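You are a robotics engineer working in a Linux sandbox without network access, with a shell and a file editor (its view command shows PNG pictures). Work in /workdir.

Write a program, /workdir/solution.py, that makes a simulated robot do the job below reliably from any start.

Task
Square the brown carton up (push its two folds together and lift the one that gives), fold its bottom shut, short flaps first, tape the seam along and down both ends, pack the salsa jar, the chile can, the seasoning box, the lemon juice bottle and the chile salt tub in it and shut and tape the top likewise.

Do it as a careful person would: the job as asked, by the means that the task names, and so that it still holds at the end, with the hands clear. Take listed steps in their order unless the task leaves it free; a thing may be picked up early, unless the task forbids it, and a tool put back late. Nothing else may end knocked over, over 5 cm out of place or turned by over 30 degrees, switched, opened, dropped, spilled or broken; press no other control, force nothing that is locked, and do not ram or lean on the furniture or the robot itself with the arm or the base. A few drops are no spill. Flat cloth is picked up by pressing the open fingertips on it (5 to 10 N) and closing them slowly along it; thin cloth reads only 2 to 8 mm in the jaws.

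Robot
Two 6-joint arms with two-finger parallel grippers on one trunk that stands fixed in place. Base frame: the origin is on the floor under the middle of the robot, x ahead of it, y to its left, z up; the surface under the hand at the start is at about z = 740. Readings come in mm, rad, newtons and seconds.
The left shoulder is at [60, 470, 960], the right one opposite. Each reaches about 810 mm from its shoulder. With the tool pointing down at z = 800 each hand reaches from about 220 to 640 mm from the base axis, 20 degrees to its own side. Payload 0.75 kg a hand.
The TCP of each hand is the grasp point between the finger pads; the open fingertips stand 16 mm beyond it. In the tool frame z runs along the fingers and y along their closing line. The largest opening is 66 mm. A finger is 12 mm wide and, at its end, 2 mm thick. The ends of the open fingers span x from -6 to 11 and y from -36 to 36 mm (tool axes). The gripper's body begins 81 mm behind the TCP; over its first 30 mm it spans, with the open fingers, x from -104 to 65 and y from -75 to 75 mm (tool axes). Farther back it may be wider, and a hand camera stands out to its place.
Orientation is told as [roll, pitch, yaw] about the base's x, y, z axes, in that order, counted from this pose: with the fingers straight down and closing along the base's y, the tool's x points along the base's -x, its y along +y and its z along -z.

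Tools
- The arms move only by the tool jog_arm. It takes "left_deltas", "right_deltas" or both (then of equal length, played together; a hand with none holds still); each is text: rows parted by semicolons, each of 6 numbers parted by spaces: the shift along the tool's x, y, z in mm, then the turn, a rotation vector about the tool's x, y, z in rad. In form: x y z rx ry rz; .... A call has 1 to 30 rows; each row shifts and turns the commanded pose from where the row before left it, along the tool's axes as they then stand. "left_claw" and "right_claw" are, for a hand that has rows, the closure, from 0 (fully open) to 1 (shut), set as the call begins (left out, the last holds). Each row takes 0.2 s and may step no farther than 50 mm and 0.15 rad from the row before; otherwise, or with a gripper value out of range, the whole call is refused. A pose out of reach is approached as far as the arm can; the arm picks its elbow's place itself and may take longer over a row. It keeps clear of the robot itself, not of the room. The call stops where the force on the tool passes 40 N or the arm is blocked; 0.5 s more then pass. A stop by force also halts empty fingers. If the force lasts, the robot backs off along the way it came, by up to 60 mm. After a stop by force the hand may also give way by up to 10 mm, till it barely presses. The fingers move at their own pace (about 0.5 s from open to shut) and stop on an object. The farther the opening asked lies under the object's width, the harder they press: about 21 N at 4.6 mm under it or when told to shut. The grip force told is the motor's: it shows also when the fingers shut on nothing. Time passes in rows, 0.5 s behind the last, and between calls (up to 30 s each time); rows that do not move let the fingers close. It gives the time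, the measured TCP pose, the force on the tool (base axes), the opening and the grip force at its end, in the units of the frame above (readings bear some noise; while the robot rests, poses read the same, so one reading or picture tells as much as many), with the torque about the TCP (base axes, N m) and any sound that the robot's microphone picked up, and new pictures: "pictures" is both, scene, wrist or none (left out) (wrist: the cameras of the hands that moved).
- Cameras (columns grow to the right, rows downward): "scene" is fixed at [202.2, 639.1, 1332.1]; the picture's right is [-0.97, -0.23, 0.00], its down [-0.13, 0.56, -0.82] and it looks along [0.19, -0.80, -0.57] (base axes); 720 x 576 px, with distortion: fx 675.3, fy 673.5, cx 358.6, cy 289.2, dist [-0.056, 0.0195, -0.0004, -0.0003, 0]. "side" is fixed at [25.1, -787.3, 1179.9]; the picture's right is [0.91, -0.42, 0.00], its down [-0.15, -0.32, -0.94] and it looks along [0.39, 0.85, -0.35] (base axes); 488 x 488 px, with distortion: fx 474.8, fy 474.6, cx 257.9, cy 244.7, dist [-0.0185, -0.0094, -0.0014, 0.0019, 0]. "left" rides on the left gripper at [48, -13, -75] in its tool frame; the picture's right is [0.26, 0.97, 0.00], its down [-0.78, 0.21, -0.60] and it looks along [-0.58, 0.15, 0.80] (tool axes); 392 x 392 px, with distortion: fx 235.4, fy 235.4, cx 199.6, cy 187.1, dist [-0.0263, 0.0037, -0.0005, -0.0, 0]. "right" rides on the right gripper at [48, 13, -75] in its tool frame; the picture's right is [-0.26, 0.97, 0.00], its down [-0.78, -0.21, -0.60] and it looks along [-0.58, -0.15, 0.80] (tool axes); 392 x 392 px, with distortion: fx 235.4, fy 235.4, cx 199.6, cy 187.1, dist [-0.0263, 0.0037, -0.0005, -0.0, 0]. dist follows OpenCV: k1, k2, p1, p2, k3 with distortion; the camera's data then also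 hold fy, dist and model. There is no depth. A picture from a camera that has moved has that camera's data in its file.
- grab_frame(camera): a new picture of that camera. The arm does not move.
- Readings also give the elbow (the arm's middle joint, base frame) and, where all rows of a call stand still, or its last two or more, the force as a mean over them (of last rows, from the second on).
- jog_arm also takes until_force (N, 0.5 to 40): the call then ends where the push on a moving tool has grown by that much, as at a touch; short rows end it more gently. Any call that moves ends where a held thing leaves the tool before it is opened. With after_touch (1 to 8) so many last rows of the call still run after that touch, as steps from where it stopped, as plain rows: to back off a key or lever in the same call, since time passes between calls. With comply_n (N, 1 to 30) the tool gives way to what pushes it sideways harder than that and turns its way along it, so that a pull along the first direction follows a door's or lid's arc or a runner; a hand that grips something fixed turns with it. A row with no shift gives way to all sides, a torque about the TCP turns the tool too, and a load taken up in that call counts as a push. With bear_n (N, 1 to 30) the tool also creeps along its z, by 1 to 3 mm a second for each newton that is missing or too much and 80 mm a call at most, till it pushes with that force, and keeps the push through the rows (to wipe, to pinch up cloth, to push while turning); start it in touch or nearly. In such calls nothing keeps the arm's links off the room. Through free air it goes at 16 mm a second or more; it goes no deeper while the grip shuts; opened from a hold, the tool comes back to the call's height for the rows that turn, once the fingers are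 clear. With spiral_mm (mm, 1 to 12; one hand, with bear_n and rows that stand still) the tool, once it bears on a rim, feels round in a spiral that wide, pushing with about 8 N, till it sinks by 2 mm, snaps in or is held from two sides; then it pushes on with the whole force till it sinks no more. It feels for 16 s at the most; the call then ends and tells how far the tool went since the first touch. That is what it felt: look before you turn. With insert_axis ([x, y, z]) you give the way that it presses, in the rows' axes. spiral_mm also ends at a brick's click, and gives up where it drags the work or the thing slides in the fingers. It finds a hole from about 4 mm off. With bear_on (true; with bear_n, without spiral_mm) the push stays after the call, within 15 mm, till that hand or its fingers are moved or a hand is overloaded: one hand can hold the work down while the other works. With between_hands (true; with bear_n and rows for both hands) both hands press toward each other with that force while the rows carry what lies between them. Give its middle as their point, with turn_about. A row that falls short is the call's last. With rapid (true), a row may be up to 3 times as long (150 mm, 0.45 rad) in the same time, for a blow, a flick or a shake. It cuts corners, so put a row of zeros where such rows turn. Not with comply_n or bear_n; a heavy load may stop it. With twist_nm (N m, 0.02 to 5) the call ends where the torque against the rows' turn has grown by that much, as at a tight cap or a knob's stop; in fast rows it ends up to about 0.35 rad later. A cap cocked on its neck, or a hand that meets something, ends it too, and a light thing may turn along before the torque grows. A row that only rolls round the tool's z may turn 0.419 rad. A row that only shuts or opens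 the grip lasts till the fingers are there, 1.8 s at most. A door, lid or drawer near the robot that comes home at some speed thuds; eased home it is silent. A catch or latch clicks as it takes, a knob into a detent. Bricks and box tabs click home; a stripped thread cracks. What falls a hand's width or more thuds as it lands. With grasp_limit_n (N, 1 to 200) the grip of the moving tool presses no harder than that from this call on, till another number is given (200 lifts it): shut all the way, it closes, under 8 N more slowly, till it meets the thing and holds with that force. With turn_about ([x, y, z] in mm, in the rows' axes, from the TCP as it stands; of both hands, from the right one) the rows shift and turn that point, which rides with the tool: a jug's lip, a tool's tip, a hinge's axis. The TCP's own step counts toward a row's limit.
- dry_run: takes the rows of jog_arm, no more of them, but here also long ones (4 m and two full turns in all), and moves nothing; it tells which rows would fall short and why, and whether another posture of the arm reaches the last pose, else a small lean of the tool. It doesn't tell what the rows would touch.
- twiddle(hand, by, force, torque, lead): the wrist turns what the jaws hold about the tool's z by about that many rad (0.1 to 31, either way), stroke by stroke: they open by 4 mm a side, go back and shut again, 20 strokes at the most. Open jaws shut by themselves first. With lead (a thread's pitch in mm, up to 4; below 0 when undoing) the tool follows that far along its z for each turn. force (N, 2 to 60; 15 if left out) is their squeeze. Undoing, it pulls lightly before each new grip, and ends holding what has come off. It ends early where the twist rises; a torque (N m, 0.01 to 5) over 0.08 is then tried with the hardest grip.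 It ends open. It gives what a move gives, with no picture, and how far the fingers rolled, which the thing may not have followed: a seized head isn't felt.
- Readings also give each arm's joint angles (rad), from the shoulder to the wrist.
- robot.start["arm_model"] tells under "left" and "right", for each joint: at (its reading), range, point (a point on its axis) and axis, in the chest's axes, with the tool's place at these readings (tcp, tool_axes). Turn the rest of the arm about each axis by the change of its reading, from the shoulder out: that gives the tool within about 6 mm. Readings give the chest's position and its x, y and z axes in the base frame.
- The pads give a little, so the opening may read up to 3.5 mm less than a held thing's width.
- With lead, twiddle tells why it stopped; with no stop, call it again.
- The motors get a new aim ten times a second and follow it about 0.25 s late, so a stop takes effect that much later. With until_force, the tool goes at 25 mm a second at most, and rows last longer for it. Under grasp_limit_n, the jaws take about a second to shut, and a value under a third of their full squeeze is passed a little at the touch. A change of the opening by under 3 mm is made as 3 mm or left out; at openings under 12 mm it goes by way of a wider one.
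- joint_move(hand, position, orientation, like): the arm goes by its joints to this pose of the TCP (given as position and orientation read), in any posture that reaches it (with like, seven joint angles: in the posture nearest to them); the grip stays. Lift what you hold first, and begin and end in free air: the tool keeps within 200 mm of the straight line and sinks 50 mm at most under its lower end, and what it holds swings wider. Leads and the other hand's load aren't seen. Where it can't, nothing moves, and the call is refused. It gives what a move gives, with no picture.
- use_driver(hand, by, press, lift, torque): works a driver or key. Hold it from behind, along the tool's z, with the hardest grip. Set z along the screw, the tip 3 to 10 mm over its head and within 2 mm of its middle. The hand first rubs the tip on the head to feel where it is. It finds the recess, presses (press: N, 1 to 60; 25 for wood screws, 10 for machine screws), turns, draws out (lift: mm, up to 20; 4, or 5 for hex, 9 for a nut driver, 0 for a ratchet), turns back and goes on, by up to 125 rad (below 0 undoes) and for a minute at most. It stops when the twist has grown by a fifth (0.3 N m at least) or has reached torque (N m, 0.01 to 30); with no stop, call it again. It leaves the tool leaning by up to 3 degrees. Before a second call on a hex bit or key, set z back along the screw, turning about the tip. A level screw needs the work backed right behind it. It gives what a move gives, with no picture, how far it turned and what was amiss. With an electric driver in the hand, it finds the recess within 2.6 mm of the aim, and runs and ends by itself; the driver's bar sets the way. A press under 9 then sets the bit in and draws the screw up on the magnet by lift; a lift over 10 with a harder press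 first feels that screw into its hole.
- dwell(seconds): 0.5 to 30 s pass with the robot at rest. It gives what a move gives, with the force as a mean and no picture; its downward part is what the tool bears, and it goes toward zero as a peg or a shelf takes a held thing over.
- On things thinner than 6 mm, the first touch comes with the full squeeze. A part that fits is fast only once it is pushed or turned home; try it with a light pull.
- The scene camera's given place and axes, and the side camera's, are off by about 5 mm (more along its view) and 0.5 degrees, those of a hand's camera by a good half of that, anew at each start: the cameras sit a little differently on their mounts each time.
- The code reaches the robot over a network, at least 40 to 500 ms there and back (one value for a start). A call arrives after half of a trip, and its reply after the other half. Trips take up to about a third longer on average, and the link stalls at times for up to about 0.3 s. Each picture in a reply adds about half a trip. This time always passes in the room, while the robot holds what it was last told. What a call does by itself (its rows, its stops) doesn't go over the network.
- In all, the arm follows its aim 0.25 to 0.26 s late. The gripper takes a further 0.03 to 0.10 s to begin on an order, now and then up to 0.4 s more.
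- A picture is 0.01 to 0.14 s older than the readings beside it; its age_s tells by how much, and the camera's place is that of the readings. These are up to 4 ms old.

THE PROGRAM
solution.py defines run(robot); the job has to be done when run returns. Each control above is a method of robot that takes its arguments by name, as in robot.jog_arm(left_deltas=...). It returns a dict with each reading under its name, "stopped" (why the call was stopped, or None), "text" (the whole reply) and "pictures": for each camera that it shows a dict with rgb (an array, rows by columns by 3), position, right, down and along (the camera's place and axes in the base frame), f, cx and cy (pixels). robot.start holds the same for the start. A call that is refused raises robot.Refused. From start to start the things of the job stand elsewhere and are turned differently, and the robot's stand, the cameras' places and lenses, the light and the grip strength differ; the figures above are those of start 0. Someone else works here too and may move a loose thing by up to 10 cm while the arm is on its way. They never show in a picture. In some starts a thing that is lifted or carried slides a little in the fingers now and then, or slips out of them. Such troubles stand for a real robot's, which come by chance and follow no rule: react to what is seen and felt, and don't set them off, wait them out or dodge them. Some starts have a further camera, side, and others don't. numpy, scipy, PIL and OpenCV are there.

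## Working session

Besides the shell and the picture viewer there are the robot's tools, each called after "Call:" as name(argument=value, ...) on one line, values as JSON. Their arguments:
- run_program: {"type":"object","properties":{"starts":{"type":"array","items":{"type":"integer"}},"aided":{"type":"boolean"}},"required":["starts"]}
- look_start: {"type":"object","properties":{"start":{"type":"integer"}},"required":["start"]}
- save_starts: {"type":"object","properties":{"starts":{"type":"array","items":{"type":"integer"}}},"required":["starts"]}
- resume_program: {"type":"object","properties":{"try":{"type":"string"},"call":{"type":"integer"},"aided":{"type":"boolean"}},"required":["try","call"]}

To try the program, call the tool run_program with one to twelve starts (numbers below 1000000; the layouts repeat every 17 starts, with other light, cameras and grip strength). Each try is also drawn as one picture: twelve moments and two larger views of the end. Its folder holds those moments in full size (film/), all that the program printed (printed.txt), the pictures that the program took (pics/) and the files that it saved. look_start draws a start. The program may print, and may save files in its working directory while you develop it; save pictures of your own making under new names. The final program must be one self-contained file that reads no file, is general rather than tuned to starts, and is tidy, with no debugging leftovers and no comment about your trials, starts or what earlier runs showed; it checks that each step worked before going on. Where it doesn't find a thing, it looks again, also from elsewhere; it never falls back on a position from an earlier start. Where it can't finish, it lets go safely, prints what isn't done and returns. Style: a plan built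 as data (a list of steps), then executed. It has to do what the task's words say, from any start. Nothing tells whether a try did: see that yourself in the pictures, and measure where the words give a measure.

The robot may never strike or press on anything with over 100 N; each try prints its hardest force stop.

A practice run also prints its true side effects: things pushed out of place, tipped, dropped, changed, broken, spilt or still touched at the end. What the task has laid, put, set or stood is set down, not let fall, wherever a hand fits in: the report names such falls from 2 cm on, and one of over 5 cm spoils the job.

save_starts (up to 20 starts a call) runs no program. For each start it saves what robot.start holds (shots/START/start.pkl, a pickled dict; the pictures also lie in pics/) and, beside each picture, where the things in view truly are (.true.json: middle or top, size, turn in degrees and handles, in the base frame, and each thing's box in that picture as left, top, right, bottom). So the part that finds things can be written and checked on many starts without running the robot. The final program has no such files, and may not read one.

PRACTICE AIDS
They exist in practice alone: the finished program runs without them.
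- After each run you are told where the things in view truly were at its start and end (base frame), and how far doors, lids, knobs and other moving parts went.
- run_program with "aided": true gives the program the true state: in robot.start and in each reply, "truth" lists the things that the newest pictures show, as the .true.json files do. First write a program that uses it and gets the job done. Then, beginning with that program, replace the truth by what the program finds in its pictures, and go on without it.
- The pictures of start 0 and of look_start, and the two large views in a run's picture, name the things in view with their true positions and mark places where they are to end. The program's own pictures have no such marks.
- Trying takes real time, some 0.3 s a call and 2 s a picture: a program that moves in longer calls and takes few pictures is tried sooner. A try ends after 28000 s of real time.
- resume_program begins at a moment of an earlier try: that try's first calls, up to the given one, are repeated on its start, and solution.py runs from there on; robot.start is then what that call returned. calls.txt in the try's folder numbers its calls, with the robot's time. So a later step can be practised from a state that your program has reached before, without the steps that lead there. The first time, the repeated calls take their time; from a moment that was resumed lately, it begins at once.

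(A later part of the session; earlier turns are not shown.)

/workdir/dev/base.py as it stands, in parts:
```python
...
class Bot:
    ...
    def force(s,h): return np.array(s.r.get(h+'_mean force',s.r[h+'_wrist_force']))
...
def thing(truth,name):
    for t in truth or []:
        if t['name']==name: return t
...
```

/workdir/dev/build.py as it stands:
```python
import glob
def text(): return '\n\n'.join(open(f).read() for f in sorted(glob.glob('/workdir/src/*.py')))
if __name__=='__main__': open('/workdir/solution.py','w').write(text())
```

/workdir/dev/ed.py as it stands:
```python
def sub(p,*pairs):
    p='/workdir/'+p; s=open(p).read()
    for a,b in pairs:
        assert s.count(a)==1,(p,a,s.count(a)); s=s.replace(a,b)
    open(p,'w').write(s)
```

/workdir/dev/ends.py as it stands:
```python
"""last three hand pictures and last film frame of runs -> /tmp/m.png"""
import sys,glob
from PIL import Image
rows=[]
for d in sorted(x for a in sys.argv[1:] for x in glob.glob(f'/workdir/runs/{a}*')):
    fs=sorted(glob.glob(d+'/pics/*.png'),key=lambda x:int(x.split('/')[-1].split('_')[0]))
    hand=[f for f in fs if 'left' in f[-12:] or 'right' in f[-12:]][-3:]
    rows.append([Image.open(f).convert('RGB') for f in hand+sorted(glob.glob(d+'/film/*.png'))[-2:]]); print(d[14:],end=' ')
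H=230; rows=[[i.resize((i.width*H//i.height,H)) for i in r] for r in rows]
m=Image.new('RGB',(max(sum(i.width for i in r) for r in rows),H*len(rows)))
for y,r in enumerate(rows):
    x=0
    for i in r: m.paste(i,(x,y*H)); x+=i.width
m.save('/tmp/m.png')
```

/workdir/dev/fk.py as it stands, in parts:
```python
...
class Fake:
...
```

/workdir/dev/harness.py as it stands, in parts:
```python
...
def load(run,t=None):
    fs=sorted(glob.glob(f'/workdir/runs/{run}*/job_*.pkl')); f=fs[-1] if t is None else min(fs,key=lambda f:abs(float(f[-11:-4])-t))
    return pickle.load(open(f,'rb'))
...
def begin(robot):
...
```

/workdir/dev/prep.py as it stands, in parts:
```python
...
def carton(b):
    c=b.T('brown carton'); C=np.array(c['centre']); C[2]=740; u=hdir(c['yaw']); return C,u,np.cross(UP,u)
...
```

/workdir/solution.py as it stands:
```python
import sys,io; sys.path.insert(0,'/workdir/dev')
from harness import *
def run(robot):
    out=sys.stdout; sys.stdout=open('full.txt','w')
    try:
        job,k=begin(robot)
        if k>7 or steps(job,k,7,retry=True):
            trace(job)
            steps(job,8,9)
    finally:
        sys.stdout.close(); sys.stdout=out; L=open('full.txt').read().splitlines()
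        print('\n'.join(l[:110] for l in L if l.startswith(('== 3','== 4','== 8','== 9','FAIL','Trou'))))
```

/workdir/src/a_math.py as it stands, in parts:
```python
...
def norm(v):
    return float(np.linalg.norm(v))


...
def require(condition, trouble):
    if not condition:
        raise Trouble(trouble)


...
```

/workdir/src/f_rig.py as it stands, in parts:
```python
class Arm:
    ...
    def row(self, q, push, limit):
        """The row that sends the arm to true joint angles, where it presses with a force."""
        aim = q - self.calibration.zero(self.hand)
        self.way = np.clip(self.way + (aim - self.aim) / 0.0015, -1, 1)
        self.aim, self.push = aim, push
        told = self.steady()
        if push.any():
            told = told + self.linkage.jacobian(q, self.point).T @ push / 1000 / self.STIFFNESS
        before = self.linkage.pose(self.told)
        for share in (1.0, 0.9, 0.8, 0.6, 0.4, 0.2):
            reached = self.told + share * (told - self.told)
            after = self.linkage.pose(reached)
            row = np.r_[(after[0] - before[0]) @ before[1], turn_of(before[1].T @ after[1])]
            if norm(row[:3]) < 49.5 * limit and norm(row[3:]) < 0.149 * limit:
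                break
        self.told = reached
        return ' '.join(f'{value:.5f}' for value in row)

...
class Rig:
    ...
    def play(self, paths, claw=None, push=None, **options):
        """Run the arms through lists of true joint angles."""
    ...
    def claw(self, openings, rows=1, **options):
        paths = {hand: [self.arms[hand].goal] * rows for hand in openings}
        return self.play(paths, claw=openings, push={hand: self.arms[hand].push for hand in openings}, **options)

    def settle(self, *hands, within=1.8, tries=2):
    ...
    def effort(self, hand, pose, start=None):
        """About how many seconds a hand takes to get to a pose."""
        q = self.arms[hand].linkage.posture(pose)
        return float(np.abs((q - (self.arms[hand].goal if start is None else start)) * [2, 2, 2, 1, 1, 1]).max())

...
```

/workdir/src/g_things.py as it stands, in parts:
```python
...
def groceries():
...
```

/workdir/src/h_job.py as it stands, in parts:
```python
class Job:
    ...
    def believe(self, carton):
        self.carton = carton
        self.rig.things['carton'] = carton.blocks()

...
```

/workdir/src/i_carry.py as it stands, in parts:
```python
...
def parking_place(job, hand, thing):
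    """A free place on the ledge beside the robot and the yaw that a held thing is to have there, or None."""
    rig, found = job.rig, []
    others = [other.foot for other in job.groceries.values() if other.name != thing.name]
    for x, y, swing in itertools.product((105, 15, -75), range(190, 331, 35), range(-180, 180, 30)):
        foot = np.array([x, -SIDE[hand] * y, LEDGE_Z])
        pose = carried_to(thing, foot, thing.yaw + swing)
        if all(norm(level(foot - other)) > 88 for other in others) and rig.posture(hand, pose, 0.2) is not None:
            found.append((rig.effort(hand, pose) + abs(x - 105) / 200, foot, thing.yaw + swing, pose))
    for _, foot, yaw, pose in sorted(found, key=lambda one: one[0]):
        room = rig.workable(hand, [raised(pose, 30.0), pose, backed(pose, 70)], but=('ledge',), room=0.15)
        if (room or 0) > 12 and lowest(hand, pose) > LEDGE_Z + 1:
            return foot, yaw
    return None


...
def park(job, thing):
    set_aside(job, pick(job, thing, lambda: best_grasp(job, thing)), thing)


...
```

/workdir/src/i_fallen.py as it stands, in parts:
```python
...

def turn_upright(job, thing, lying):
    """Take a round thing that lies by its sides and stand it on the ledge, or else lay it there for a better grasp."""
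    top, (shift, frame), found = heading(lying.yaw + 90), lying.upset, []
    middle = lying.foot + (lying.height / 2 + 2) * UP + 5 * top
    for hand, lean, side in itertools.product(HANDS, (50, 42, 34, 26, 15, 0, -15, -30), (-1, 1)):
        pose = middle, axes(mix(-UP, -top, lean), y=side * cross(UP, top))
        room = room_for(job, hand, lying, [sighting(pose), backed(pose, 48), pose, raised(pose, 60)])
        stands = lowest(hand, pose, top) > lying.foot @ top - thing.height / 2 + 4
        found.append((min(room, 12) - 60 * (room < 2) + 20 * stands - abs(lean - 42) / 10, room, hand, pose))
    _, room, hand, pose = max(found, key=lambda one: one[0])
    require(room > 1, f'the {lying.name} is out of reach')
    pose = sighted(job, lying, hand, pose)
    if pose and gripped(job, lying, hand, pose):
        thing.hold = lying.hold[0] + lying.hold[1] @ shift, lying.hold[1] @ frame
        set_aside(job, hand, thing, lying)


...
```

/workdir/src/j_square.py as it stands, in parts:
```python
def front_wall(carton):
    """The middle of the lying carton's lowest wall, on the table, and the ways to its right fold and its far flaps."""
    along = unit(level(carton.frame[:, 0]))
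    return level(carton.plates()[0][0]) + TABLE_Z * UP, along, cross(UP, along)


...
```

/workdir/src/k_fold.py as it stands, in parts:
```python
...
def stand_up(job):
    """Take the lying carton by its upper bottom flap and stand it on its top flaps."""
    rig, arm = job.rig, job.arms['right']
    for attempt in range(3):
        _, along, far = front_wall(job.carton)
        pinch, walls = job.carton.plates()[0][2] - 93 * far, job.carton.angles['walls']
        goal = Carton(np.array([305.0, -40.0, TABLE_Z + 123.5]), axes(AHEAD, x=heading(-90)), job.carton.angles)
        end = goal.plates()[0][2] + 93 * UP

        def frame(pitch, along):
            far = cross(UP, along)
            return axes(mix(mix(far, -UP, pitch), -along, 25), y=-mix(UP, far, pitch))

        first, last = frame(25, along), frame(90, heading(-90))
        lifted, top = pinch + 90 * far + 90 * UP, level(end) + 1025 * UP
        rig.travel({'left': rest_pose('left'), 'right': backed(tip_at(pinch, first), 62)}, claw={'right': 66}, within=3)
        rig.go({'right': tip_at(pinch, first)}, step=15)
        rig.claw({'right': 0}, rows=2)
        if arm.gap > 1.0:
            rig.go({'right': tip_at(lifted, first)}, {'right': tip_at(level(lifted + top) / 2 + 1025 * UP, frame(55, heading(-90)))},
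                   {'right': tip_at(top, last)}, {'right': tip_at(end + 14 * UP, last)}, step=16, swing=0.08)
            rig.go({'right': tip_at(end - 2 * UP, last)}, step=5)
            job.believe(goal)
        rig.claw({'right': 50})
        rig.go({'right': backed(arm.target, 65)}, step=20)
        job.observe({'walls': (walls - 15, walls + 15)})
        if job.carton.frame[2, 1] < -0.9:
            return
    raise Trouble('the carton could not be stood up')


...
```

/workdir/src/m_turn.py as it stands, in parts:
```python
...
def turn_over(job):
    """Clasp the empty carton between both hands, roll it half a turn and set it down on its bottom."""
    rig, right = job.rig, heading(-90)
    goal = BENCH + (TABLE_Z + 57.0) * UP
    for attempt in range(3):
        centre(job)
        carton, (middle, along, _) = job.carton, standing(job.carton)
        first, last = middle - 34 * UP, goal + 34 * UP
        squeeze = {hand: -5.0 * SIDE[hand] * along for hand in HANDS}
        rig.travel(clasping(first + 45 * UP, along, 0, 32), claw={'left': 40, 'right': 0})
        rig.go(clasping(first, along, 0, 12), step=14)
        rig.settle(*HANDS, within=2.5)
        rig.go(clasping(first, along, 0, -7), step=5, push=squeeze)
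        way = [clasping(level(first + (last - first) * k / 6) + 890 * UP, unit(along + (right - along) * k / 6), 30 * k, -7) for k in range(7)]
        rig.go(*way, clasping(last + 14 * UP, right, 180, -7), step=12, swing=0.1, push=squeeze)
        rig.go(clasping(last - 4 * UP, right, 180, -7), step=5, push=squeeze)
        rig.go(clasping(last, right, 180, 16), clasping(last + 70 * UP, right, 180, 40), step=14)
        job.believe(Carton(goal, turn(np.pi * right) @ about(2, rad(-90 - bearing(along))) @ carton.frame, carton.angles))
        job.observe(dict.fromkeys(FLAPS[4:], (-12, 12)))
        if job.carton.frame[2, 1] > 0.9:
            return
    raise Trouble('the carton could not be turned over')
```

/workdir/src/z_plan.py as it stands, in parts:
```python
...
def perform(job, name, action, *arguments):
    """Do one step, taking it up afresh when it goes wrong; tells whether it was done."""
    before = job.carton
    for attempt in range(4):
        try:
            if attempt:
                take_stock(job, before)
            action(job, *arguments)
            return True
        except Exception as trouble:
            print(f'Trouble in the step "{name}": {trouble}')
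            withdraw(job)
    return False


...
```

```bash
cd /workdir; cat > /tmp/e.py <<'E'
exec(open('/workdir/dev/ed.py').read())
sub('src/k_fold.py',
('''    for attempt in range(3):
        _, along, far = front_wall(job.carton)
''','''    for attempt in range(4):
        if job.carton.frame[2, 1] < -0.9:
            return
        _, along, far = front_wall(job.carton)
'''),
('''        if arm.gap > 1.0:
''','''        if arm.gap > 1.0:
            job.believe(goal)
'''),
('''step=5)
            job.believe(goal)
''','''step=5)
'''),
('''walls + 15)})
        if job.carton.frame[2, 1] < -0.9:
            return
''','''walls + 15)})
'''))
sub('src/m_turn.py',
('''    for attempt in range(3):
''','''    for attempt in range(4):
        if job.carton.frame[2, 1] > 0.9:
            return
'''),
('''12)))
        if job.carton.frame[2, 1] > 0.9:
            return
''','''12)))
'''))
sub('src/z_plan.py',("for attempt in range(4):","for attempt in range(7):"))
sub('src/i_carry.py',("found.append((rig.effort(hand, pose) + abs(x - 105) / 200, foot,","found.append((rig.effort(hand, pose) + abs(x - 105) / 200 + 5 * (norm(foot - thing.foot) < 88), foot,"))
sub('src/i_fallen.py',
('''def turn_upright(job''','''def make_room(job, lying):
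    """Put the grocery that stands nearest to a fallen thing elsewhere."""
    gaps = {other: norm(other.foot - lying.foot) for other in job.groceries.values() if other.name in job.rig.things and other.foot[2] != FLOOR_Z}
    require(min(gaps.values(), default=np.inf) < 140, f'the {lying.name} is out of reach')
    park(job, min(gaps, key=gaps.get))


def turn_upright(job'''),
('''    require(room > 1, f'the {lying.name} is out of reach')
    pose = sighted''','''    if room < 1:
        make_room(job, lying)
        return
    pose = sighted'''),
('''    require(room > 1, f'the {lying.name} is out of reach')
    if sighted''','''    if room < 1:
        make_room(job, lying)
    elif sighted'''))
E
python3 /tmp/e.py; cat src/l_tape.py
```

```text
GUN_SEAT = np.array([3.0, 3.0, 15.0, 0.0, 0.0, 0.0])
GUN_IN_LINE = np.array([[0.0, 0.0, -1.0], [0.0, 1.0, 0.0], [1.0, 0.0, 0.0]])


def gun_grasp(gun):
    """The grasp of the handle from above, with the hand's camera behind it, or before it if the gun lies on its hub."""
    (place, frame), flat = gun.upset, about(2, rad(gun.yaw))
    return gun.foot + flat @ (place + frame @ GUN_GRIP) + 6 * UP, axes(-UP, x=-frame[2, 2] * flat[:, 0])


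def gun_hold(pivot, rock, slip, twist=0.0, x=0.0, y=0.0):
    """The gun's origin and axes in the tool's, when it has swung, rocked and slid so far from lying along the fingers."""
    frame = about(1, rad(pivot)) @ about(0, rad(rock)) @ about(2, rad(twist)) @ GUN_IN_LINE
    return np.array([x, y, 8.0]) - frame @ (GUN_GRIP + [8 - slip, 0, 0]), frame


def carry_gun(job, values):
    job.gun.seat, job.gun.hold = np.array(values, float), gun_hold(*values)
    origin, frame = job.gun.hold
    job.arms['right'].carry([solid.moved(origin, frame) for solid in job.gun.solids], origin + frame @ GUN_ROLLER)


def measure_gun(job, pictures):
    """See from its red and orange parts how the gun sits in the fingers."""
    place, frame = job.arms['right'].pose
    parts = [('red', Block((-65, -17, 29), (40, 9, 14)).corners()), ('orange', lathe((54, 5), (54, 53), at=GUN_ROLL)),
             ('orange', np.vstack([lathe((12, 5), (12, 53), at=GUN_ROLLER[:2]), [(108, -10, 5), (108, -10, 53)]])),
             ('red', lathe((38, 54), at=GUN_ROLL))]
    views = []
    for picture, pose in job.views(pictures):
        shares = {colour: picture.share(colour) for colour in ('red', 'orange')}
        other = (1 - np.maximum(*shares.values())) * (picture.blind == 0)
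        facing = (pose[0] - place) @ frame @ job.gun.hold[1][:, 2] > 60
        views.append((picture, pose, parts[:3 + int(facing)], {colour: row_sums(share - other) for colour, share in shares.items()}))

    def misfit(values):
        origin, axes_in_tool = gun_hold(*values)
        total = 25 * np.sum(((values - GUN_SEAT) / [12, 6, 14, 2, 4, 3]) ** 2)
        for picture, pose, shown, sums in views:
            for colour, points in shown:
                pixels = picture.project(place + (origin + points @ axes_in_tool.T) @ frame.T, pose)[0]
                total -= sum_within(sums[colour], pixels)
        return total

    best = job.gun.seat
    for size in (6.0, 2.0):
        found = minimize(misfit, best, method='Nelder-Mead', options={
            'initial_simplex': best + np.vstack([np.zeros(6), size * np.eye(6)]), 'xatol': 0.1, 'fatol': 2, 'maxfev': 400})
        best = found.x
    carry_gun(job, best)
    return -found.fun / len(views)


def sight_gun(job):
    """Hold the gun over the carton and look at both."""
    rig = job.rig
    rig.travel(rolling(job, 75, 70, 45), pace=0.8)
    place, frame = job.arms['right'].pose
    at = place + frame @ (job.gun.hold[0] + job.gun.hold[1] @ [*GUN_ROLL, 29])
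    pictures = job.look({'left': job.viewpoint('left', at, 350, (108, 120), (25, 37), (150, 180, 210))})
    pictures += job.look({'left': job.viewpoint('left', at + (job.carton.middle - at) / 5, 330, (58, 68), (25, 37), range(120, 300, 30))})
    score = measure_gun(job, pictures)
    require(score > 300, 'the tape gun is not in the hand')
    job.accept(job.locate(pictures, {}, 12))


def take_gun(job):
    pick(job, job.gun, lambda: ('right', gun_grasp(job.gun)))
    raise_gun(job, job.gun)


def raise_gun(job, gun):
    """Raise the gun, gripped as it lies, about its nose, and let it swing down in line with the fingers."""
    rig, (place, frame), ahead = job.rig, job.arms['right'].target, heading(gun.yaw)
    job.arms['right'].carry([])
    rig.go(*[{'right': (place + 246 * (ahead + mix(-ahead, UP, angle)) - angle / 2 * ahead, frame)} for angle in (15, 30, 45, 62)], step=15)
    rig.shift({'right': 85 * UP - 10 * ahead}, step=15)
    rig.claw({'right': 0}, rows=6, grasp_limit_n=13)
    rig.claw({'right': 0}, rows=3, grasp_limit_n=200)
    require(job.arms['right'].gap > 12, 'the tape gun is not in the hand')
    carry_gun(job, GUN_SEAT)


def lay_gun(job):
    """Set the gun's nose on the table where it lay, and let it turn in the fingers till it lies there again."""
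    rig, gun = job.rig, job.gun
    foot, yaw = job.gun_home
    grip, nose, flat = GUN_GRIP + [8 - gun.seat[2], 0, 0], np.array([153.0, 0.0, 4.0]), about(2, rad(yaw))

    def laying(slope, lean, height=0.0):
        place = foot + flat @ (nose + about(1, rad(slope)) @ (grip - nose)) + height * UP
        return {'right': backed((place, axes(mix(-UP, flat[:, 0], lean), y=flat[:, 1])), 8)}

    rig.travel(laying(66, 26, 35), pace=0.8)
    rig.go(laying(66, 26, 8), laying(60, 26), laying(52, 24), step=8)
    rig.go(laying(40, 18), laying(28, 10), laying(16, 3), laying(7, 0), step=16, claw={'right': 0}, grasp_limit_n=15)
    rig.go(laying(0, 0), step=8)
    rig.claw({'right': 66}, grasp_limit_n=200)
    job.arms['right'].carry([])
    gun.foot, gun.yaw = foot, yaw
    rig.shift({'right': 80.0})
    if not gun.find(job.views([rig.picture('right')]), near=foot):
        find_again(job, gun)
    job.note(gun)


def lay_over(job, gun, fallen):
    """Take the gun that stands on an edge by its handle, lower that, drag the gun to its place and lay it on its side."""
    (foot, yaw), frame, found = job.gun_home, fallen.upset[1], []
    side, here = np.sign(frame[1, 2]), about(2, rad(fallen.yaw))
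    rocked = [on_edge(side, slope) for slope in np.linspace(np.degrees(np.arcsin(frame[2, 0])), 14 + 7 * side, 4)]
    heel, frame = np.array([-153.0, 10 * side - 17, 0.0]), rocked[-1][1]
    rolls = [about(2, rad(yaw + 7 + 14 * side)) @ about(0, rad(side * angle)) for angle in (0, 22, 45)]
    for hand, lean, closing in itertools.product(HANDS, (10, 25, -5), (-1, 1)):
        tool = axes(mix(-UP, AHEAD, lean), y=closing * heading(90))
        way = [(fallen.foot + here @ (shift + tilt @ GUN_GRIP) + 7 * UP, here @ tool) for shift, tilt in rocked]
        way += [(foot + about(2, rad(yaw)) @ heel + roll @ (frame @ (GUN_GRIP - heel) + 7 * UP), roll @ tool) for roll in rolls]
        room = job.rig.workable(hand, [sighting(way[0]), backed(way[0], 48), *way, backed(way[-1], 70)], 52, beside(job, fallen))
        if (room or 0) > 4:
            found.append((min(room, 12) - abs(lean - 10) / 5 - job.rig.effort(hand, way[0]) / 3, hand, way))
    require(found, 'the tape gun is out of reach')
    _, hand, way = max(found, key=lambda one: one[0])
    pose = sighted(job, fallen, hand, way[0])
    if pose and gripped(job, fallen, hand, pose):
        job.arms[hand].carry([])
        job.rig.go(*[{hand: pose} for pose in way[1:]], step=8, swing=0.06)
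        job.rig.claw({hand: 52}, rows=2)
        job.rig.go({hand: backed(way[-1], 70)}, step=6)
        gun.foot = foot


def right_gun(job, gun, fallen):
    """Get the tape gun, which has fallen on its edge or on its hub, to lie in its place."""
    if fallen.upset[1][2, 2] > -0.5:
        return lay_over(job, gun, fallen)
    pose = sighted(job, fallen, 'right', gun_grasp(fallen))
    if pose and gripped(job, fallen, 'right', pose):
        raise_gun(job, fallen)
        lay_gun(job)


def return_gun(job):
    """See to it that the tape gun lies where it lay at first."""
    gun, (foot, yaw) = job.gun, job.gun_home
    if gun.name not in job.rig.things:
        find_again(job, gun)
    if norm(gun.foot - foot) > 35 or abs(wrap(gun.yaw - yaw)) > 20:
        take_gun(job)
        lay_gun(job)


def rolling(job, at, height, pitch, across=0.0):
    """The tool's pose that has the gun's roller so far along the seam and so high over it, the handle leading."""
    middle, along, far = standing(job.carton)
    frame = axes(far, x=mix(-UP, -along, pitch)) @ job.gun.hold[1].T
    return {'right': (middle + at * along + across * far + (55 + height) * UP - frame @ job.arms['right'].point, frame)}


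class Stroke:
    """The gun's roller on its way over the carton; places are along the seam, over the top and across the seam."""
    TOP, WALL = 12.0, 121.0

    def __init__(self, job, across):
        self.job, self.rig, self.arm = job, job.rig, job.arms['right']
        middle, along, far = standing(job.carton)
        self.origin, self.ways = middle + 55 * UP, np.array([along, UP, far])
        self.across, self.bias = across, np.zeros(3)

    def to(self, at, height, pitch, inward=0.0, down=0.0):
        """Roll to a place, pressing with so many newtons; returns by how much the roller misses it."""
        aim = np.array([at, height, self.across]) + self.bias
        self.rig.go(rolling(self.job, *aim[:2], pitch, aim[2]), step=6, swing=0.07,
                    push={'right': -inward * self.ways[0] - down * UP})
        place, frame = self.arm.pose
        reached = self.ways @ (place + frame @ self.arm.point - self.origin)
        self.bias[2] = np.clip(self.bias[2] - 0.5 * (reached[2] - self.across), -10, 10)
        return reached - aim

    def on_top(self, at, pitch):
        miss = self.to(at, self.TOP, pitch, down=8)[1]
        self.bias[1] = np.clip(self.bias[1] + 0.6 * miss, -5, 6)

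    def on_wall(self, height):
        miss = self.to(self.WALL - 8, height, 66, inward=8)[0] - 8
        self.bias[0] = np.clip(self.bias[0] + 0.8 * miss, -12, 10)

    def rock(self, angle):
        """Note that the gun has rocked to one end of its play in the fingers."""
        self.job.gun.seat[1] = angle
        carry_gun(self.job, self.job.gun.seat)


def run_tape(job, across):
    """Lay a strip from the middle of the seam to its right end and down the wall, and cut it on the blade."""
    rig, stroke = job.rig, Stroke(job, across)
    stroke.rock(-1.0)
    rig.go(rolling(job, -24, 44, 40), step=20)
    rig.settle('right')
    for at, pitch in ((-24, 40), (-21, 40), (15, 40), (60, 42), (100, 44)):
        stroke.on_top(at, pitch)
    stroke.bias[1] = 0
    stroke.rock(3.5)
    for at, height, pitch in ((96, 15, 48), (134, 13, 60), (134, -22, 66)):
        stroke.to(at, height, pitch)
    stroke.rock(7.8)
    for height in (-31, -35, -50):
        stroke.on_wall(height)
    stroke.to(stroke.WALL - 3, -48, 48, inward=4)
    stroke.to(stroke.WALL - 2, -44, 29, inward=3)
    rig.go(rolling(job, 145, -40, 30), rolling(job, 155, 70, 40), step=12)


def taped(job, pictures):
    """Whether pictures show tape on both long flaps from the middle to the right end, and on the wall under it."""
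    middle, along, far = standing(job.carton)
    spots = [(middle + at * along + 57 * UP, UP) for at in range(0, 100, 12)]
    spots += [(middle + 109 * along + height * UP, along) for height in (40, 30, 20)]
    gains = []
    for (spot, face), side in itertools.product(spots, (-1, 1)):
        found = []
        for picture, pose in job.views(pictures):
            pixels, depth = picture.project(spot + side * np.outer([9, 13, 40, 52], far), pose)
            if picture.shows(pixels, depth).all() and unit(pose[0] - spot) @ face > 0.3:
                warmth = picture.sample(picture.tones, pixels[None])[0][:, 1:].sum(1)
                found.append(warmth[:2].mean() - warmth[2:].mean())
        gains.append(max(found, default=np.nan))
    return np.nanmin(gains) > 0.3 and np.isfinite(gains[-6:]).sum() > 2


def tape_half(job):
    """Hold the long flaps shut and tape them from the middle to the right end and down the wall."""
    rig, flaps = job.rig, list(long_flaps(job.carton).values())
    for across in (0, 0, -6, 6):
        if not job.strip_unchecked:
            centre(job)
            take_gun(job)
            sight_gun(job)
            hold_shut(job)
            run_tape(job, across)
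            job.strip_unchecked = True
            rig.shift({'left': 60.0})
            lay_gun(job)
        end, job.strip_unchecked = job.carton.middle + 70 * standing(job.carton)[1] + 30 * UP, False
        pictures = job.look({hand: job.viewpoint(hand, job.carton.middle) for hand in HANDS})
        pictures += job.look({'right': job.viewpoint('right', end, 270, (75, 90, 105), (32, 42))})
        if job.accept(job.locate(pictures, {}, 24)) and taped(job, pictures):
            job.taped_end = right_end(job.carton)
            return
        job.observe(dict.fromkeys(flaps, (30, 92)))
        if min(job.carton.angles[flap] for flap in flaps) < 40:
            fold_long_flaps(job)
    raise Trouble('the tape does not take')
```

```bash
cd /workdir; python3 dev/build.py; cp solution.py dev/built_v2.py; timeout 60 python3 -c "import solution; print(len(solution.PLAN))"; wc -l solution.py; python3 -m pyflakes solution.py 2>&1 | head
```

```text
28
2586 solution.py
python3.13: No module named pyflakes
```

Call:
run_program(starts=[39,40,41,68])

```text
start 39: the program ran to its end; ended at 1750 s after 1272 calls; force stops 0; side effects: none; picture: runs/129_start39/film.png
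truly, at the start (base frame, mm): brown carton middle [305.0, -72.0, 742.0], turned -90.0 degrees; salsa jar middle [340.0, 204.0, 778.0], turned 38.0 degrees; brown carton inside top [258.0, -72.0, 813.0], turned -90.0 degrees; chile can middle [457.0, 158.0, 770.0], turned -110.0 degrees; seasoning box middle [502.0, -45.0, 779.0], turned 95.0 degrees; lemon juice bottle middle [493.0, -131.0, 782.0], turned -16.0 degrees; chile salt tub middle [487.0, -210.0, 781.0], turned -97.0 degrees; brown carton back wall middle [305.0, -212.0, 751.0], turned to 178.0 degrees (shut 90.0, open 0.0); brown carton back top flap middle [394.0, -212.0, 751.0], turned to 0.0 degrees (shut 90.0, open 0.0); brown carton right wall middle [305.0, -248.0, 744.0], turned to 2.0 degrees (shut 90.0, open 0.0); brown carton back bottom flap middle [216.0, -212.0, 751.0], turned to 0.0 degrees (shut 90.0, open 0.0); brown carton left wall middle [305.0, -37.0, 748.0], turned to 2.0 degrees (shut 90.0, open 0.0); brown carton front top flap middle [394.0, -73.0, 742.0], turned to 0.0 degrees (shut 90.0, open 0.0); brown carton left top flap middle [390.0, -37.0, 748.0], turned to 0.0 degrees (shut 90.0, open 0.0); brown carton right bottom flap middle [220.0, -247.0, 744.0], turned to -0.0 degrees (shut 90.0, open 0.0); brown carton front bottom flap middle [216.0, -72.0, 742.0], turned to 0.0 degrees (shut 90.0, open 0.0)
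truly, at the end (base frame, mm): brown carton middle [392.0, -8.0, 795.0], turned -96.0 degrees; red tape gun middle [356.0, -380.0, 769.0], turned 5.0 degrees; brown carton right top flap middle [312.0, -74.0, 844.0], turned to 90.0 degrees (shut 90.0, open 0.0); brown carton right wall middle [310.0, -110.0, 795.0], turned to 87.6 degrees (shut 90.0, open 0.0); brown carton left top flap middle [329.0, 67.0, 844.0], turned to 90.0 degrees (shut 90.0, open 0.0); brown carton left wall middle [331.0, 103.0, 795.0], turned to 87.6 degrees (shut 90.0, open 0.0); white pit collar middle [441.0, 430.0, 749.0], turned -90.0 degrees; yellow pit collar middle [391.0, 515.0, 749.0], turned -90.0 degrees; bamboo stake middle [592.0, 370.0, 852.0], turned -90.0 degrees; brown carton back top flap middle [284.0, -3.0, 848.0], turned to 90.3 degrees (shut 90.0, open 0.0); brown carton front top flap middle [357.0, -4.0, 848.0], turned to 90.3 degrees (shut 90.0, open 0.0); sprouted avocado pit middle [591.0, 405.0, 807.0], turned -90.0 degrees; teal pit collar middle [486.0, 515.0, 749.0], turned -90.0 degrees; brown carton back wall middle [249.0, 1.0, 795.0], turned to 92.4 degrees (shut 90.0, open 0.0); bare avocado pit middle [591.0, 465.0, 809.0], turned -90.0 degrees; press lever middle [399.0, -613.0, 751.0], turned -90.0 degrees
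truly, parts that move: brown carton back wall turns from 90 (shut) to 0 (open) degrees: 178 at the start, 45 to 178 on the way, 92.4 at the end; brown carton back top flap turns from 90 (shut) to 0 (open) degrees: 0 at the start, -2.2 to 90.3 on the way, 90.3 at the end; brown carton right wall turns from 90 (shut) to 0 (open) degrees: 2 at the start, 2 to 135 on the way, 87.6 at the end; brown carton back bottom flap turns from 90 (shut) to 0 (open) degrees: 0 at the start, -14.7 to 90.3 on the way, 90 at the end; brown carton left wall turns from 90 (shut) to 0 (open) degrees: 2 at the start, 2 to 135 on the way, 87.6 at the end; brown carton front top flap turns from 90 (shut) to 0 (open) degrees: 0 at the start, 0 to 90.3 on the way, 90.3 at the end; brown carton left top flap turns from 90 (shut) to 0 (open) degrees: 0 at the start, -49.6 to 98 on the way, 90 at the end; brown carton right bottom flap turns from 90 (shut) to 0 (open) degrees: -0 at the start, -0 to 165.8 on the way, 89.7 at the end
Trouble in the step "pack the seasoning box": the seasoning box could not be taken
Trouble in the step "pack the seasoning box": the seasoning box could not be taken
Trouble in the step "pack the seasoning box": the seasoning box could not be taken
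Trouble in the step "pack the seasoning box": the seasoning box could not be taken
Trouble in the step "pack the lemon juice bottle": the lemon juice bottle could not be taken
Trouble in the step "pack the chile salt tub": the chile salt tub could not be taken
Trouble in the step "fold the far top flap over them": the arm was stopped: stopped in row 1 (left hand): the held thing left the tool; the commanded pose is now the measured one
The carton is packed, shut and taped.

start 40: the program ran to its end; ended at 741 s after 748 calls; force stops 0; side effects: kit salsa is still touched; kit chiles is still touched; picture: runs/129_start40/film.png
truly, at the start (base frame, mm): brown carton middle [315.0, 25.0, 742.0], turned -90.0 degrees; salsa jar middle [312.0, 266.0, 778.0], turned 62.0 degrees; brown carton inside top [268.0, 25.0, 813.0], turned -90.0 degrees; chile can middle [320.0, 184.0, 770.0], turned -87.0 degrees; seasoning box middle [506.0, 81.0, 779.0], turned -143.0 degrees; lemon juice bottle middle [441.0, 161.0, 782.0], turned 164.0 degrees; chile salt tub middle [530.0, -193.0, 781.0], turned 100.0 degrees; brown carton back wall middle [315.0, -115.0, 751.0], turned to 178.0 degrees (shut 90.0, open 0.0); brown carton back top flap middle [404.0, -115.0, 751.0], turned to 0.0 degrees (shut 90.0, open 0.0); brown carton front top flap middle [404.0, 25.0, 742.0], turned to 0.0 degrees (shut 90.0, open 0.0); brown carton right wall middle [315.0, -150.0, 744.0], turned to 2.0 degrees (shut 90.0, open 0.0); brown carton right top flap middle [400.0, -150.0, 744.0], turned to -0.0 degrees (shut 90.0, open 0.0); brown carton left wall middle [315.0, 60.0, 748.0], turned to 2.0 degrees (shut 90.0, open 0.0); brown carton left top flap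 middle [400.0, 60.0, 748.0], turned to 0.0 degrees (shut 90.0, open 0.0); brown carton back bottom flap middle [226.0, -115.0, 751.0], turned to 0.0 degrees (shut 90.0, open 0.0); brown carton front bottom flap middle [226.0, 25.0, 742.0], turned to 0.0 degrees (shut 90.0, open 0.0)
truly, at the end (base frame, mm): brown carton middle [315.0, 25.0, 742.0], turned -90.0 degrees; salsa jar middle [100.0, 294.0, 871.0], turned -29.0 degrees; brown carton inside top [268.0, 25.0, 813.0], turned -90.0 degrees; chile can middle [104.0, 186.0, 863.0], turned -87.0 degrees; seasoning box middle [506.0, 81.0, 779.0], turned -143.0 degrees; lemon juice bottle middle [440.0, 161.0, 782.0], turned 164.0 degrees; chile salt tub middle [530.0, -193.0, 781.0], turned 100.0 degrees; red tape gun middle [356.0, -333.0, 769.0], turned 5.0 degrees; brown carton right wall middle [315.0, -150.0, 744.0], turned to 2.0 degrees (shut 90.0, open 0.0); brown carton right bottom flap middle [230.0, -150.0, 744.0], turned to -0.0 degrees (shut 90.0, open 0.0); brown carton back wall middle [315.0, -115.0, 751.0], turned to 178.0 degrees (shut 90.0, open 0.0); brown carton back bottom flap middle [226.0, -115.0, 751.0], turned to 0.0 degrees (shut 90.0, open 0.0); brown carton right top flap middle [400.0, -150.0, 744.0], turned to -0.0 degrees (shut 90.0, open 0.0); white pit collar middle [441.0, 480.0, 749.0], turned -90.0 degrees; brown carton back top flap middle [404.0, -115.0, 751.0], turned to 0.0 degrees (shut 90.0, open 0.0); press lever middle [399.0, -563.0, 751.0], turned -90.0 degrees
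truly, parts that move: brown carton back wall turns from 90 (shut) to 0 (open) degrees: 178 at the start, 178 to 178 on the way, 178 at the end; brown carton back top flap turns from 90 (shut) to 0 (open) degrees: 0 at the start, 0 to 0 on the way, 0 at the end; brown carton front top flap turns from 90 (shut) to 0 (open) degrees: 0 at the start, 0 to 0 on the way, 0 at the end; brown carton right wall turns from 90 (shut) to 0 (open) degrees: 2 at the start, 2 to 2 on the way, 2 at the end; brown carton right top flap turns from 90 (shut) to 0 (open) degrees: -0 at the start, -0 to -0 on the way, -0 at the end; brown carton left wall turns from 90 (shut) to 0 (open) degrees: 2 at the start, 2 to 2 on the way, 2 at the end; brown carton left top flap turns from 90 (shut) to 0 (open) degrees: 0 at the start, 0 to 0 on the way, 0 at the end; brown carton back bottom flap turns from 90 (shut) to 0 (open) degrees: 0 at the start, 0 to 0 on the way, 0 at the end
Trouble in the step "make room on the table": the lemon juice bottle could not be taken
Trouble in the step "make room on the table": the lemon juice bottle could not be taken
Trouble in the step "make room on the table": the lemon juice bottle could not be taken
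Trouble in the step "make room on the table": the lemon juice bottle could not be taken
Trouble in the step "make room on the table": the lemon juice bottle could not be taken
Trouble in the step "make room on the table": the lemon juice bottle could not be taken
Trouble in the step "make room on the table": the lemon juice bottle could not be taken
Not done: make room on the table; slide the flat carton into place; lift the right fold; push the folds together; square the carton up; stand the carton bottom up; fold the short bottom flaps; start the long bottom flaps; fold the long bottom flaps; tape half of the bottom; turn the carton round; tape the other half of the bottom; turn the carton over; spread the top flaps; pack the salsa jar; pack the chile can; pack the seasoning box; pack the lemon juice bottle; pack the chile salt tub; fold the short top flaps; fold the far top flap over them; fold the long top flaps; tape half of the top; turn the carton round; tape the other half of the top; put the tape gun back

start 41: the program ran to its end; ended at 1975 s after 1357 calls; force stops 0; side effects: none; picture: runs/129_start41/film.png
truly, at the start (base frame, mm): brown carton middle [315.0, 75.0, 742.0], turned -90.0 degrees; salsa jar middle [417.0, 287.0, 778.0], turned 28.0 degrees; brown carton inside top [268.0, 75.0, 813.0], turned -90.0 degrees; chile can middle [499.0, 32.0, 770.0], turned 83.0 degrees; seasoning box middle [526.0, 219.0, 779.0], turned 67.0 degrees; lemon juice bottle middle [474.0, -83.0, 782.0], turned -48.0 degrees; chile salt tub middle [490.0, -160.0, 781.0], turned -90.0 degrees; brown carton back wall middle [315.0, -65.0, 751.0], turned to 178.0 degrees (shut 90.0, open 0.0); brown carton back top flap middle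 [404.0, -65.0, 751.0], turned to 0.0 degrees (shut 90.0, open 0.0); brown carton back bottom flap middle [226.0, -65.0, 751.0], turned to 0.0 degrees (shut 90.0, open 0.0); brown carton left top flap middle [400.0, 110.0, 748.0], turned to 0.0 degrees (shut 90.0, open 0.0); red tape gun middle [356.0, -283.0, 769.0], turned 5.0 degrees; brown carton left wall middle [315.0, 110.0, 748.0], turned to 2.0 degrees (shut 90.0, open 0.0); bamboo stake middle [592.0, 470.0, 852.0], turned -90.0 degrees; brown carton front top flap middle [404.0, 75.0, 742.0], turned to 0.0 degrees (shut 90.0, open 0.0); brown carton front bottom flap middle [226.0, 75.0, 742.0], turned to 0.0 degrees (shut 90.0, open 0.0)
truly, at the end (base frame, mm): brown carton middle [394.0, -2.0, 795.0], turned -95.0 degrees; chile can middle [285.0, 48.0, 777.0], turned 119.0 degrees; seasoning box middle [348.0, -3.0, 782.0], turned 177.0 degrees; lemon juice bottle middle [363.0, 60.0, 789.0], turned 7.0 degrees; chile salt tub middle [355.0, -55.0, 788.0], turned 163.0 degrees; red tape gun middle [360.0, -283.0, 769.0], turned 5.0 degrees; brown carton right top flap middle [315.0, -68.0, 844.0], turned to 90.0 degrees (shut 90.0, open 0.0); brown carton left top flap middle [328.0, 73.0, 844.0], turned to 90.0 degrees (shut 90.0, open 0.0); brown carton right wall middle [313.0, -104.0, 795.0], turned to 88.6 degrees (shut 90.0, open 0.0); brown carton left wall middle [330.0, 109.0, 795.0], turned to 88.6 degrees (shut 90.0, open 0.0); tall press post middle [230.0, -581.0, 790.0], turned -90.0 degrees; press lever middle [399.0, -513.0, 751.0], turned -90.0 degrees; brown carton back top flap middle [286.0, 4.0, 848.0], turned to 90.2 degrees (shut 90.0, open 0.0); white pit collar middle [441.0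, 530.0, 749.0], turned -90.0 degrees; bamboo stake middle [592.0, 470.0, 852.0], turned -90.0 degrees; brown carton front top flap middle [358.0, 1.0, 848.0], turned to 90.3 degrees (shut 90.0, open 0.0)
truly, parts that move: brown carton back wall turns from 90 (shut) to 0 (open) degrees: 178 at the start, 45 to 178 on the way, 91.4 at the end; brown carton back top flap turns from 90 (shut) to 0 (open) degrees: 0 at the start, -2.7 to 90.3 on the way, 90.2 at the end; brown carton back bottom flap turns from 90 (shut) to 0 (open) degrees: 0 at the start, -16.1 to 90.3 on the way, 90 at the end; brown carton left top flap turns from 90 (shut) to 0 (open) degrees: 0 at the start, -48.3 to 98 on the way, 90 at the end; brown carton left wall turns from 90 (shut) to 0 (open) degrees: 2 at the start, 2 to 135 on the way, 88.6 at the end; brown carton front top flap turns from 90 (shut) to 0 (open) degrees: 0 at the start, -2 to 90.3 on the way, 90.3 at the end; brown carton front bottom flap turns from 90 (shut) to 0 (open) degrees: 0 at the start, -0.1 to 90.3 on the way, 90 at the end; brown carton left bottom flap turns from 90 (shut) to 0 (open) degrees: 0 at the start, 0 to 165.3 on the way, 89.7 at the end
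Trouble in the step "make room on the table": the lemon juice bottle could not be taken
Trouble in the step "make room on the table": the lemon juice bottle could not be taken
Trouble in the step "make room on the table": the lemon juice bottle could not be taken
Trouble in the step "make room on the table": the lemon juice bottle could not be taken
Trouble in the step "pack the lemon juice bottle": the lemon juice bottle could not be taken
Trouble in the step "pack the lemon juice bottle": the lemon juice bottle could not be taken
Trouble in the step "pack the chile salt tub": the chile salt tub could not be taken
The carton is packed, shut and taped.

start 68: the program ran to its end; ended at 746 s after 743 calls; force stops 0; side effects: kit salsa is still touched; kit chiles is still touched; picture: runs/129_start68/film.png
truly, at the start (base frame, mm): brown carton middle [344.0, -85.0, 742.0], turned -122.0 degrees; salsa jar middle [342.0, 190.0, 778.0], turned 100.0 degrees; brown carton inside top [304.0, -60.0, 813.0], turned -122.0 degrees; chile can middle [251.0, 164.0, 770.0], turned -148.0 degrees; seasoning box middle [386.0, 105.0, 779.0], turned 142.0 degrees; lemon juice bottle middle [493.0, 44.0, 782.0], turned 34.0 degrees; chile salt tub middle [582.0, -267.0, 781.0], turned -111.0 degrees; brown carton left bottom flap middle [290.0, -11.0, 748.0], turned to 0.0 degrees (shut 90.0, open 0.0); brown carton back top flap middle [346.0, -251.0, 751.0], turned to 0.0 degrees (shut 90.0, open 0.0); brown carton back wall middle [271.0, -204.0, 751.0], turned to 178.0 degrees (shut 90.0, open 0.0); brown carton left wall middle [363.0, -55.0, 748.0], turned to 2.0 degrees (shut 90.0, open 0.0); brown carton right top flap middle [324.0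, -279.0, 744.0], turned to -0.0 degrees (shut 90.0, open 0.0); brown carton front bottom flap middle [269.0, -38.0, 742.0], turned to 0.0 degrees (shut 90.0, open 0.0); brown carton front top flap middle [420.0, -132.0, 742.0], turned to 0.0 degrees (shut 90.0, open 0.0); brown carton right wall middle [252.0, -234.0, 744.0], turned to 2.0 degrees (shut 90.0, open 0.0); red tape gun middle [356.0, -383.0, 769.0], turned 5.0 degrees
truly, at the end (base frame, mm): brown carton middle [344.0, -85.0, 742.0], turned -122.0 degrees; salsa jar middle [104.0, 299.0, 871.0], turned 160.0 degrees; brown carton inside top [304.0, -60.0, 813.0], turned -122.0 degrees; chile can middle [103.0, 197.0, 863.0], turned -178.0 degrees; seasoning box middle [386.0, 105.0, 779.0], turned 142.0 degrees; lemon juice bottle middle [493.0, 44.0, 782.0], turned 34.0 degrees; chile salt tub middle [582.0, -267.0, 781.0], turned -111.0 degrees; red tape gun middle [356.0, -383.0, 769.0], turned 5.0 degrees; brown carton right top flap middle [324.0, -279.0, 744.0], turned to -0.0 degrees (shut 90.0, open 0.0); brown carton back top flap middle [346.0, -251.0, 751.0], turned to 0.0 degrees (shut 90.0, open 0.0); brown carton right wall middle [252.0, -234.0, 744.0], turned to 2.0 degrees (shut 90.0, open 0.0); brown carton back wall middle [271.0, -204.0, 751.0], turned to 178.0 degrees (shut 90.0, open 0.0); brown carton back bottom flap middle [195.0, -157.0, 751.0], turned to 0.0 degrees (shut 90.0, open 0.0); white pit collar middle [441.0, 430.0, 749.0], turned -90.0 degrees; yellow pit collar middle [391.0, 515.0, 749.0], turned -90.0 degrees; bamboo stake middle [592.0, 370.0, 852.0], turned -90.0 degrees
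truly, parts that move: brown carton left bottom flap turns from 90 (shut) to 0 (open) degrees: 0 at the start, 0 to 0 on the way, 0 at the end; brown carton back top flap turns from 90 (shut) to 0 (open) degrees: 0 at the start, 0 to 0 on the way, 0 at the end; brown carton back wall turns from 90 (shut) to 0 (open) degrees: 178 at the start, 178 to 178 on the way, 178 at the end; brown carton left wall turns from 90 (shut) to 0 (open) degrees: 2 at the start, 2 to 2 on the way, 2 at the end; brown carton right top flap turns from 90 (shut) to 0 (open) degrees: -0 at the start, -0 to -0 on the way, -0 at the end; brown carton front bottom flap turns from 90 (shut) to 0 (open) degrees: 0 at the start, 0 to 0 on the way, 0 at the end; brown carton front top flap turns from 90 (shut) to 0 (open) degrees: 0 at the start, 0 to 0 on the way, 0 at the end; brown carton right wall turns from 90 (shut) to 0 (open) degrees: 2 at the start, 2 to 2 on the way, 2 at the end
Trouble in the step "make room on the table": the seasoning box could not be taken
Trouble in the step "make room on the table": the seasoning box could not be taken
Trouble in the step "make room on the table": the seasoning box could not be taken
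Trouble in the step "make room on the table": the seasoning box could not be taken
Trouble in the step "make room on the table": the seasoning box could not be taken
Trouble in the step "make room on the table": the seasoning box could not be taken
Trouble in the step "make room on the table": the seasoning box could not be taken
Not done: make room on the table; slide the flat carton into place; lift the right fold; push the folds together; square the carton up; stand the carton bottom up; fold the short bottom flaps; start the long bottom flaps; fold the long bottom flaps; tape half of the bottom; turn the carton round; tape the other half of the bottom; turn the carton over; spread the top flaps; pack the salsa jar; pack the chile can; pack the seasoning box; pack the lemon juice bottle; pack the chile salt tub; fold the short top flaps; fold the far top flap over them; fold the long top flaps; tape half of the top; turn the carton round; tape the other half of the top; put the tape gun back
```

```bash
cd /workdir; sed -n 100,150p runs/129_start68/calls.txt | awk '{printf "%s %.1f %s | ", $1, $2-p, substr($4,1,4); p=$2} END{print ""}'; grep -n "rig.claw" src/*.py
```

```text
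100 124.6 jog_ | 101 1.4 jog_ | 102 0.1 grab | 103 0.1 grab | 104 0.1 grab | 105 1.4 jog_ | 106 1.4 jog_ | 107 0.1 grab | 108 2.0 jog_ | 109 0.1 grab | 110 1.7 jog_ | 111 0.0 grab | 112 1.3 jog_ | 113 0.7 jog_ | 114 0.9 jog_ | 115 1.4 jog_ | 116 1.5 jog_ | 117 1.8 jog_ | 118 1.0 jog_ | 119 1.4 jog_ | 120 0.0 grab | 121 0.2 grab | 122 0.1 grab | 123 1.3 jog_ | 124 1.4 jog_ | 125 0.1 grab | 126 2.0 jog_ | 127 0.1 grab | 128 1.7 jog_ | 129 0.0 grab | 130 1.3 jog_ | 131 0.7 jog_ | 132 0.8 jog_ | 133 1.4 jog_ | 134 1.2 jog_ | 135 1.7 jog_ | 136 1.0 jog_ | 137 1.4 jog_ | 138 0.1 grab | 139 0.1 grab | 140 0.1 grab | 141 1.4 jog_ | 142 1.4 jog_ | 143 0.0 grab | 144 2.1 jog_ | 145 0.0 grab | 146 2.1 jog_ | 147 0.8 join | 148 1.0 jog_ | 149 0.8 join | 150 0.0 grab | 
src/i_carry.py:56:    rig.claw({hand: 0}, rows=3, grasp_limit_n=thing.squeeze)
src/i_fallen.py:63:        rig.claw({hand: 0}, rows=3, grasp_limit_n=5)
src/k_fold.py:45:        rig.claw({'right': 0}, rows=2)
src/k_fold.py:51:        rig.claw({'right': 50})
src/k_fold.py:220:        rig.claw(dict.fromkeys(HANDS, 0), rows=2)
src/k_fold.py:222:        rig.claw(dict.fromkeys(HANDS, 30))
src/l_tape.py:78:    rig.claw({'right': 0}, rows=6, grasp_limit_n=13)
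src/l_tape.py:79:    rig.claw({'right': 0}, rows=3, grasp_limit_n=200)
src/l_tape.py:98:    rig.claw({'right': 66}, grasp_limit_n=200)
src/l_tape.py:127:        job.rig.claw({hand: 52}, rows=2)
src/y_recover.py:10:        rig.claw({hand: min(arm.gap + 25, 66)})
```

```bash
cd /workdir; cat > /tmp/e.py <<'E'
exec(open('/workdir/dev/ed.py').read())
sub('src/f_rig.py',
('''        """The row that sends the arm to true joint angles, where it presses with a force."""
''','''        """The row that sends the arm to true joint angles, where it presses with a force; with no angles it stands still."""
        if q is None:
            return '0 0 0 0 0 0'
'''),
('''        paths = {hand: [self.arms[hand].goal] * rows for hand in openings}
        return self.play(paths, claw=openings, push={hand: self.arms[hand].push for hand in openings}, **options)
''','''        """Work the fingers in rows that stand still, which last till the fingers are there."""
        return self.play(dict.fromkeys(openings, [None] * rows), claw=openings, **options)
'''))
E
python3 /tmp/e.py; python3 dev/build.py; cp solution.py dev/built_v3.py; cat > /tmp/z.py <<'E'
exec(open('/workdir/dev/fk.py').read())
J=load('128_start37',35); job,k=begin(Fake(37,J)); P=job.rig.robot
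job.rig.claw({'left':0},rows=3,grasp_limit_n=10); print(P.log[-1][:2])
job.rig.claw(dict.fromkeys(HANDS,30)); print(P.log[-1][:2])
E
timeout 100 python3 /tmp/z.py; timeout 60 python3 dev/ends.py 129
```

```text
('jog_arm', {'grasp_limit_n': 10, 'left_deltas': '0 0 0 0 0 0; 0 0 0 0 0 0; 0 0 0 0 0 0', 'left_claw': 1.0})
('jog_arm', {'left_deltas': '0 0 0 0 0 0', 'left_claw': 0.5454545454545454, 'right_deltas': '0 0 0 0 0 0', 'right_claw': 0.5454545454545454})
129_start39 129_start40 129_start41 129_start68 
```

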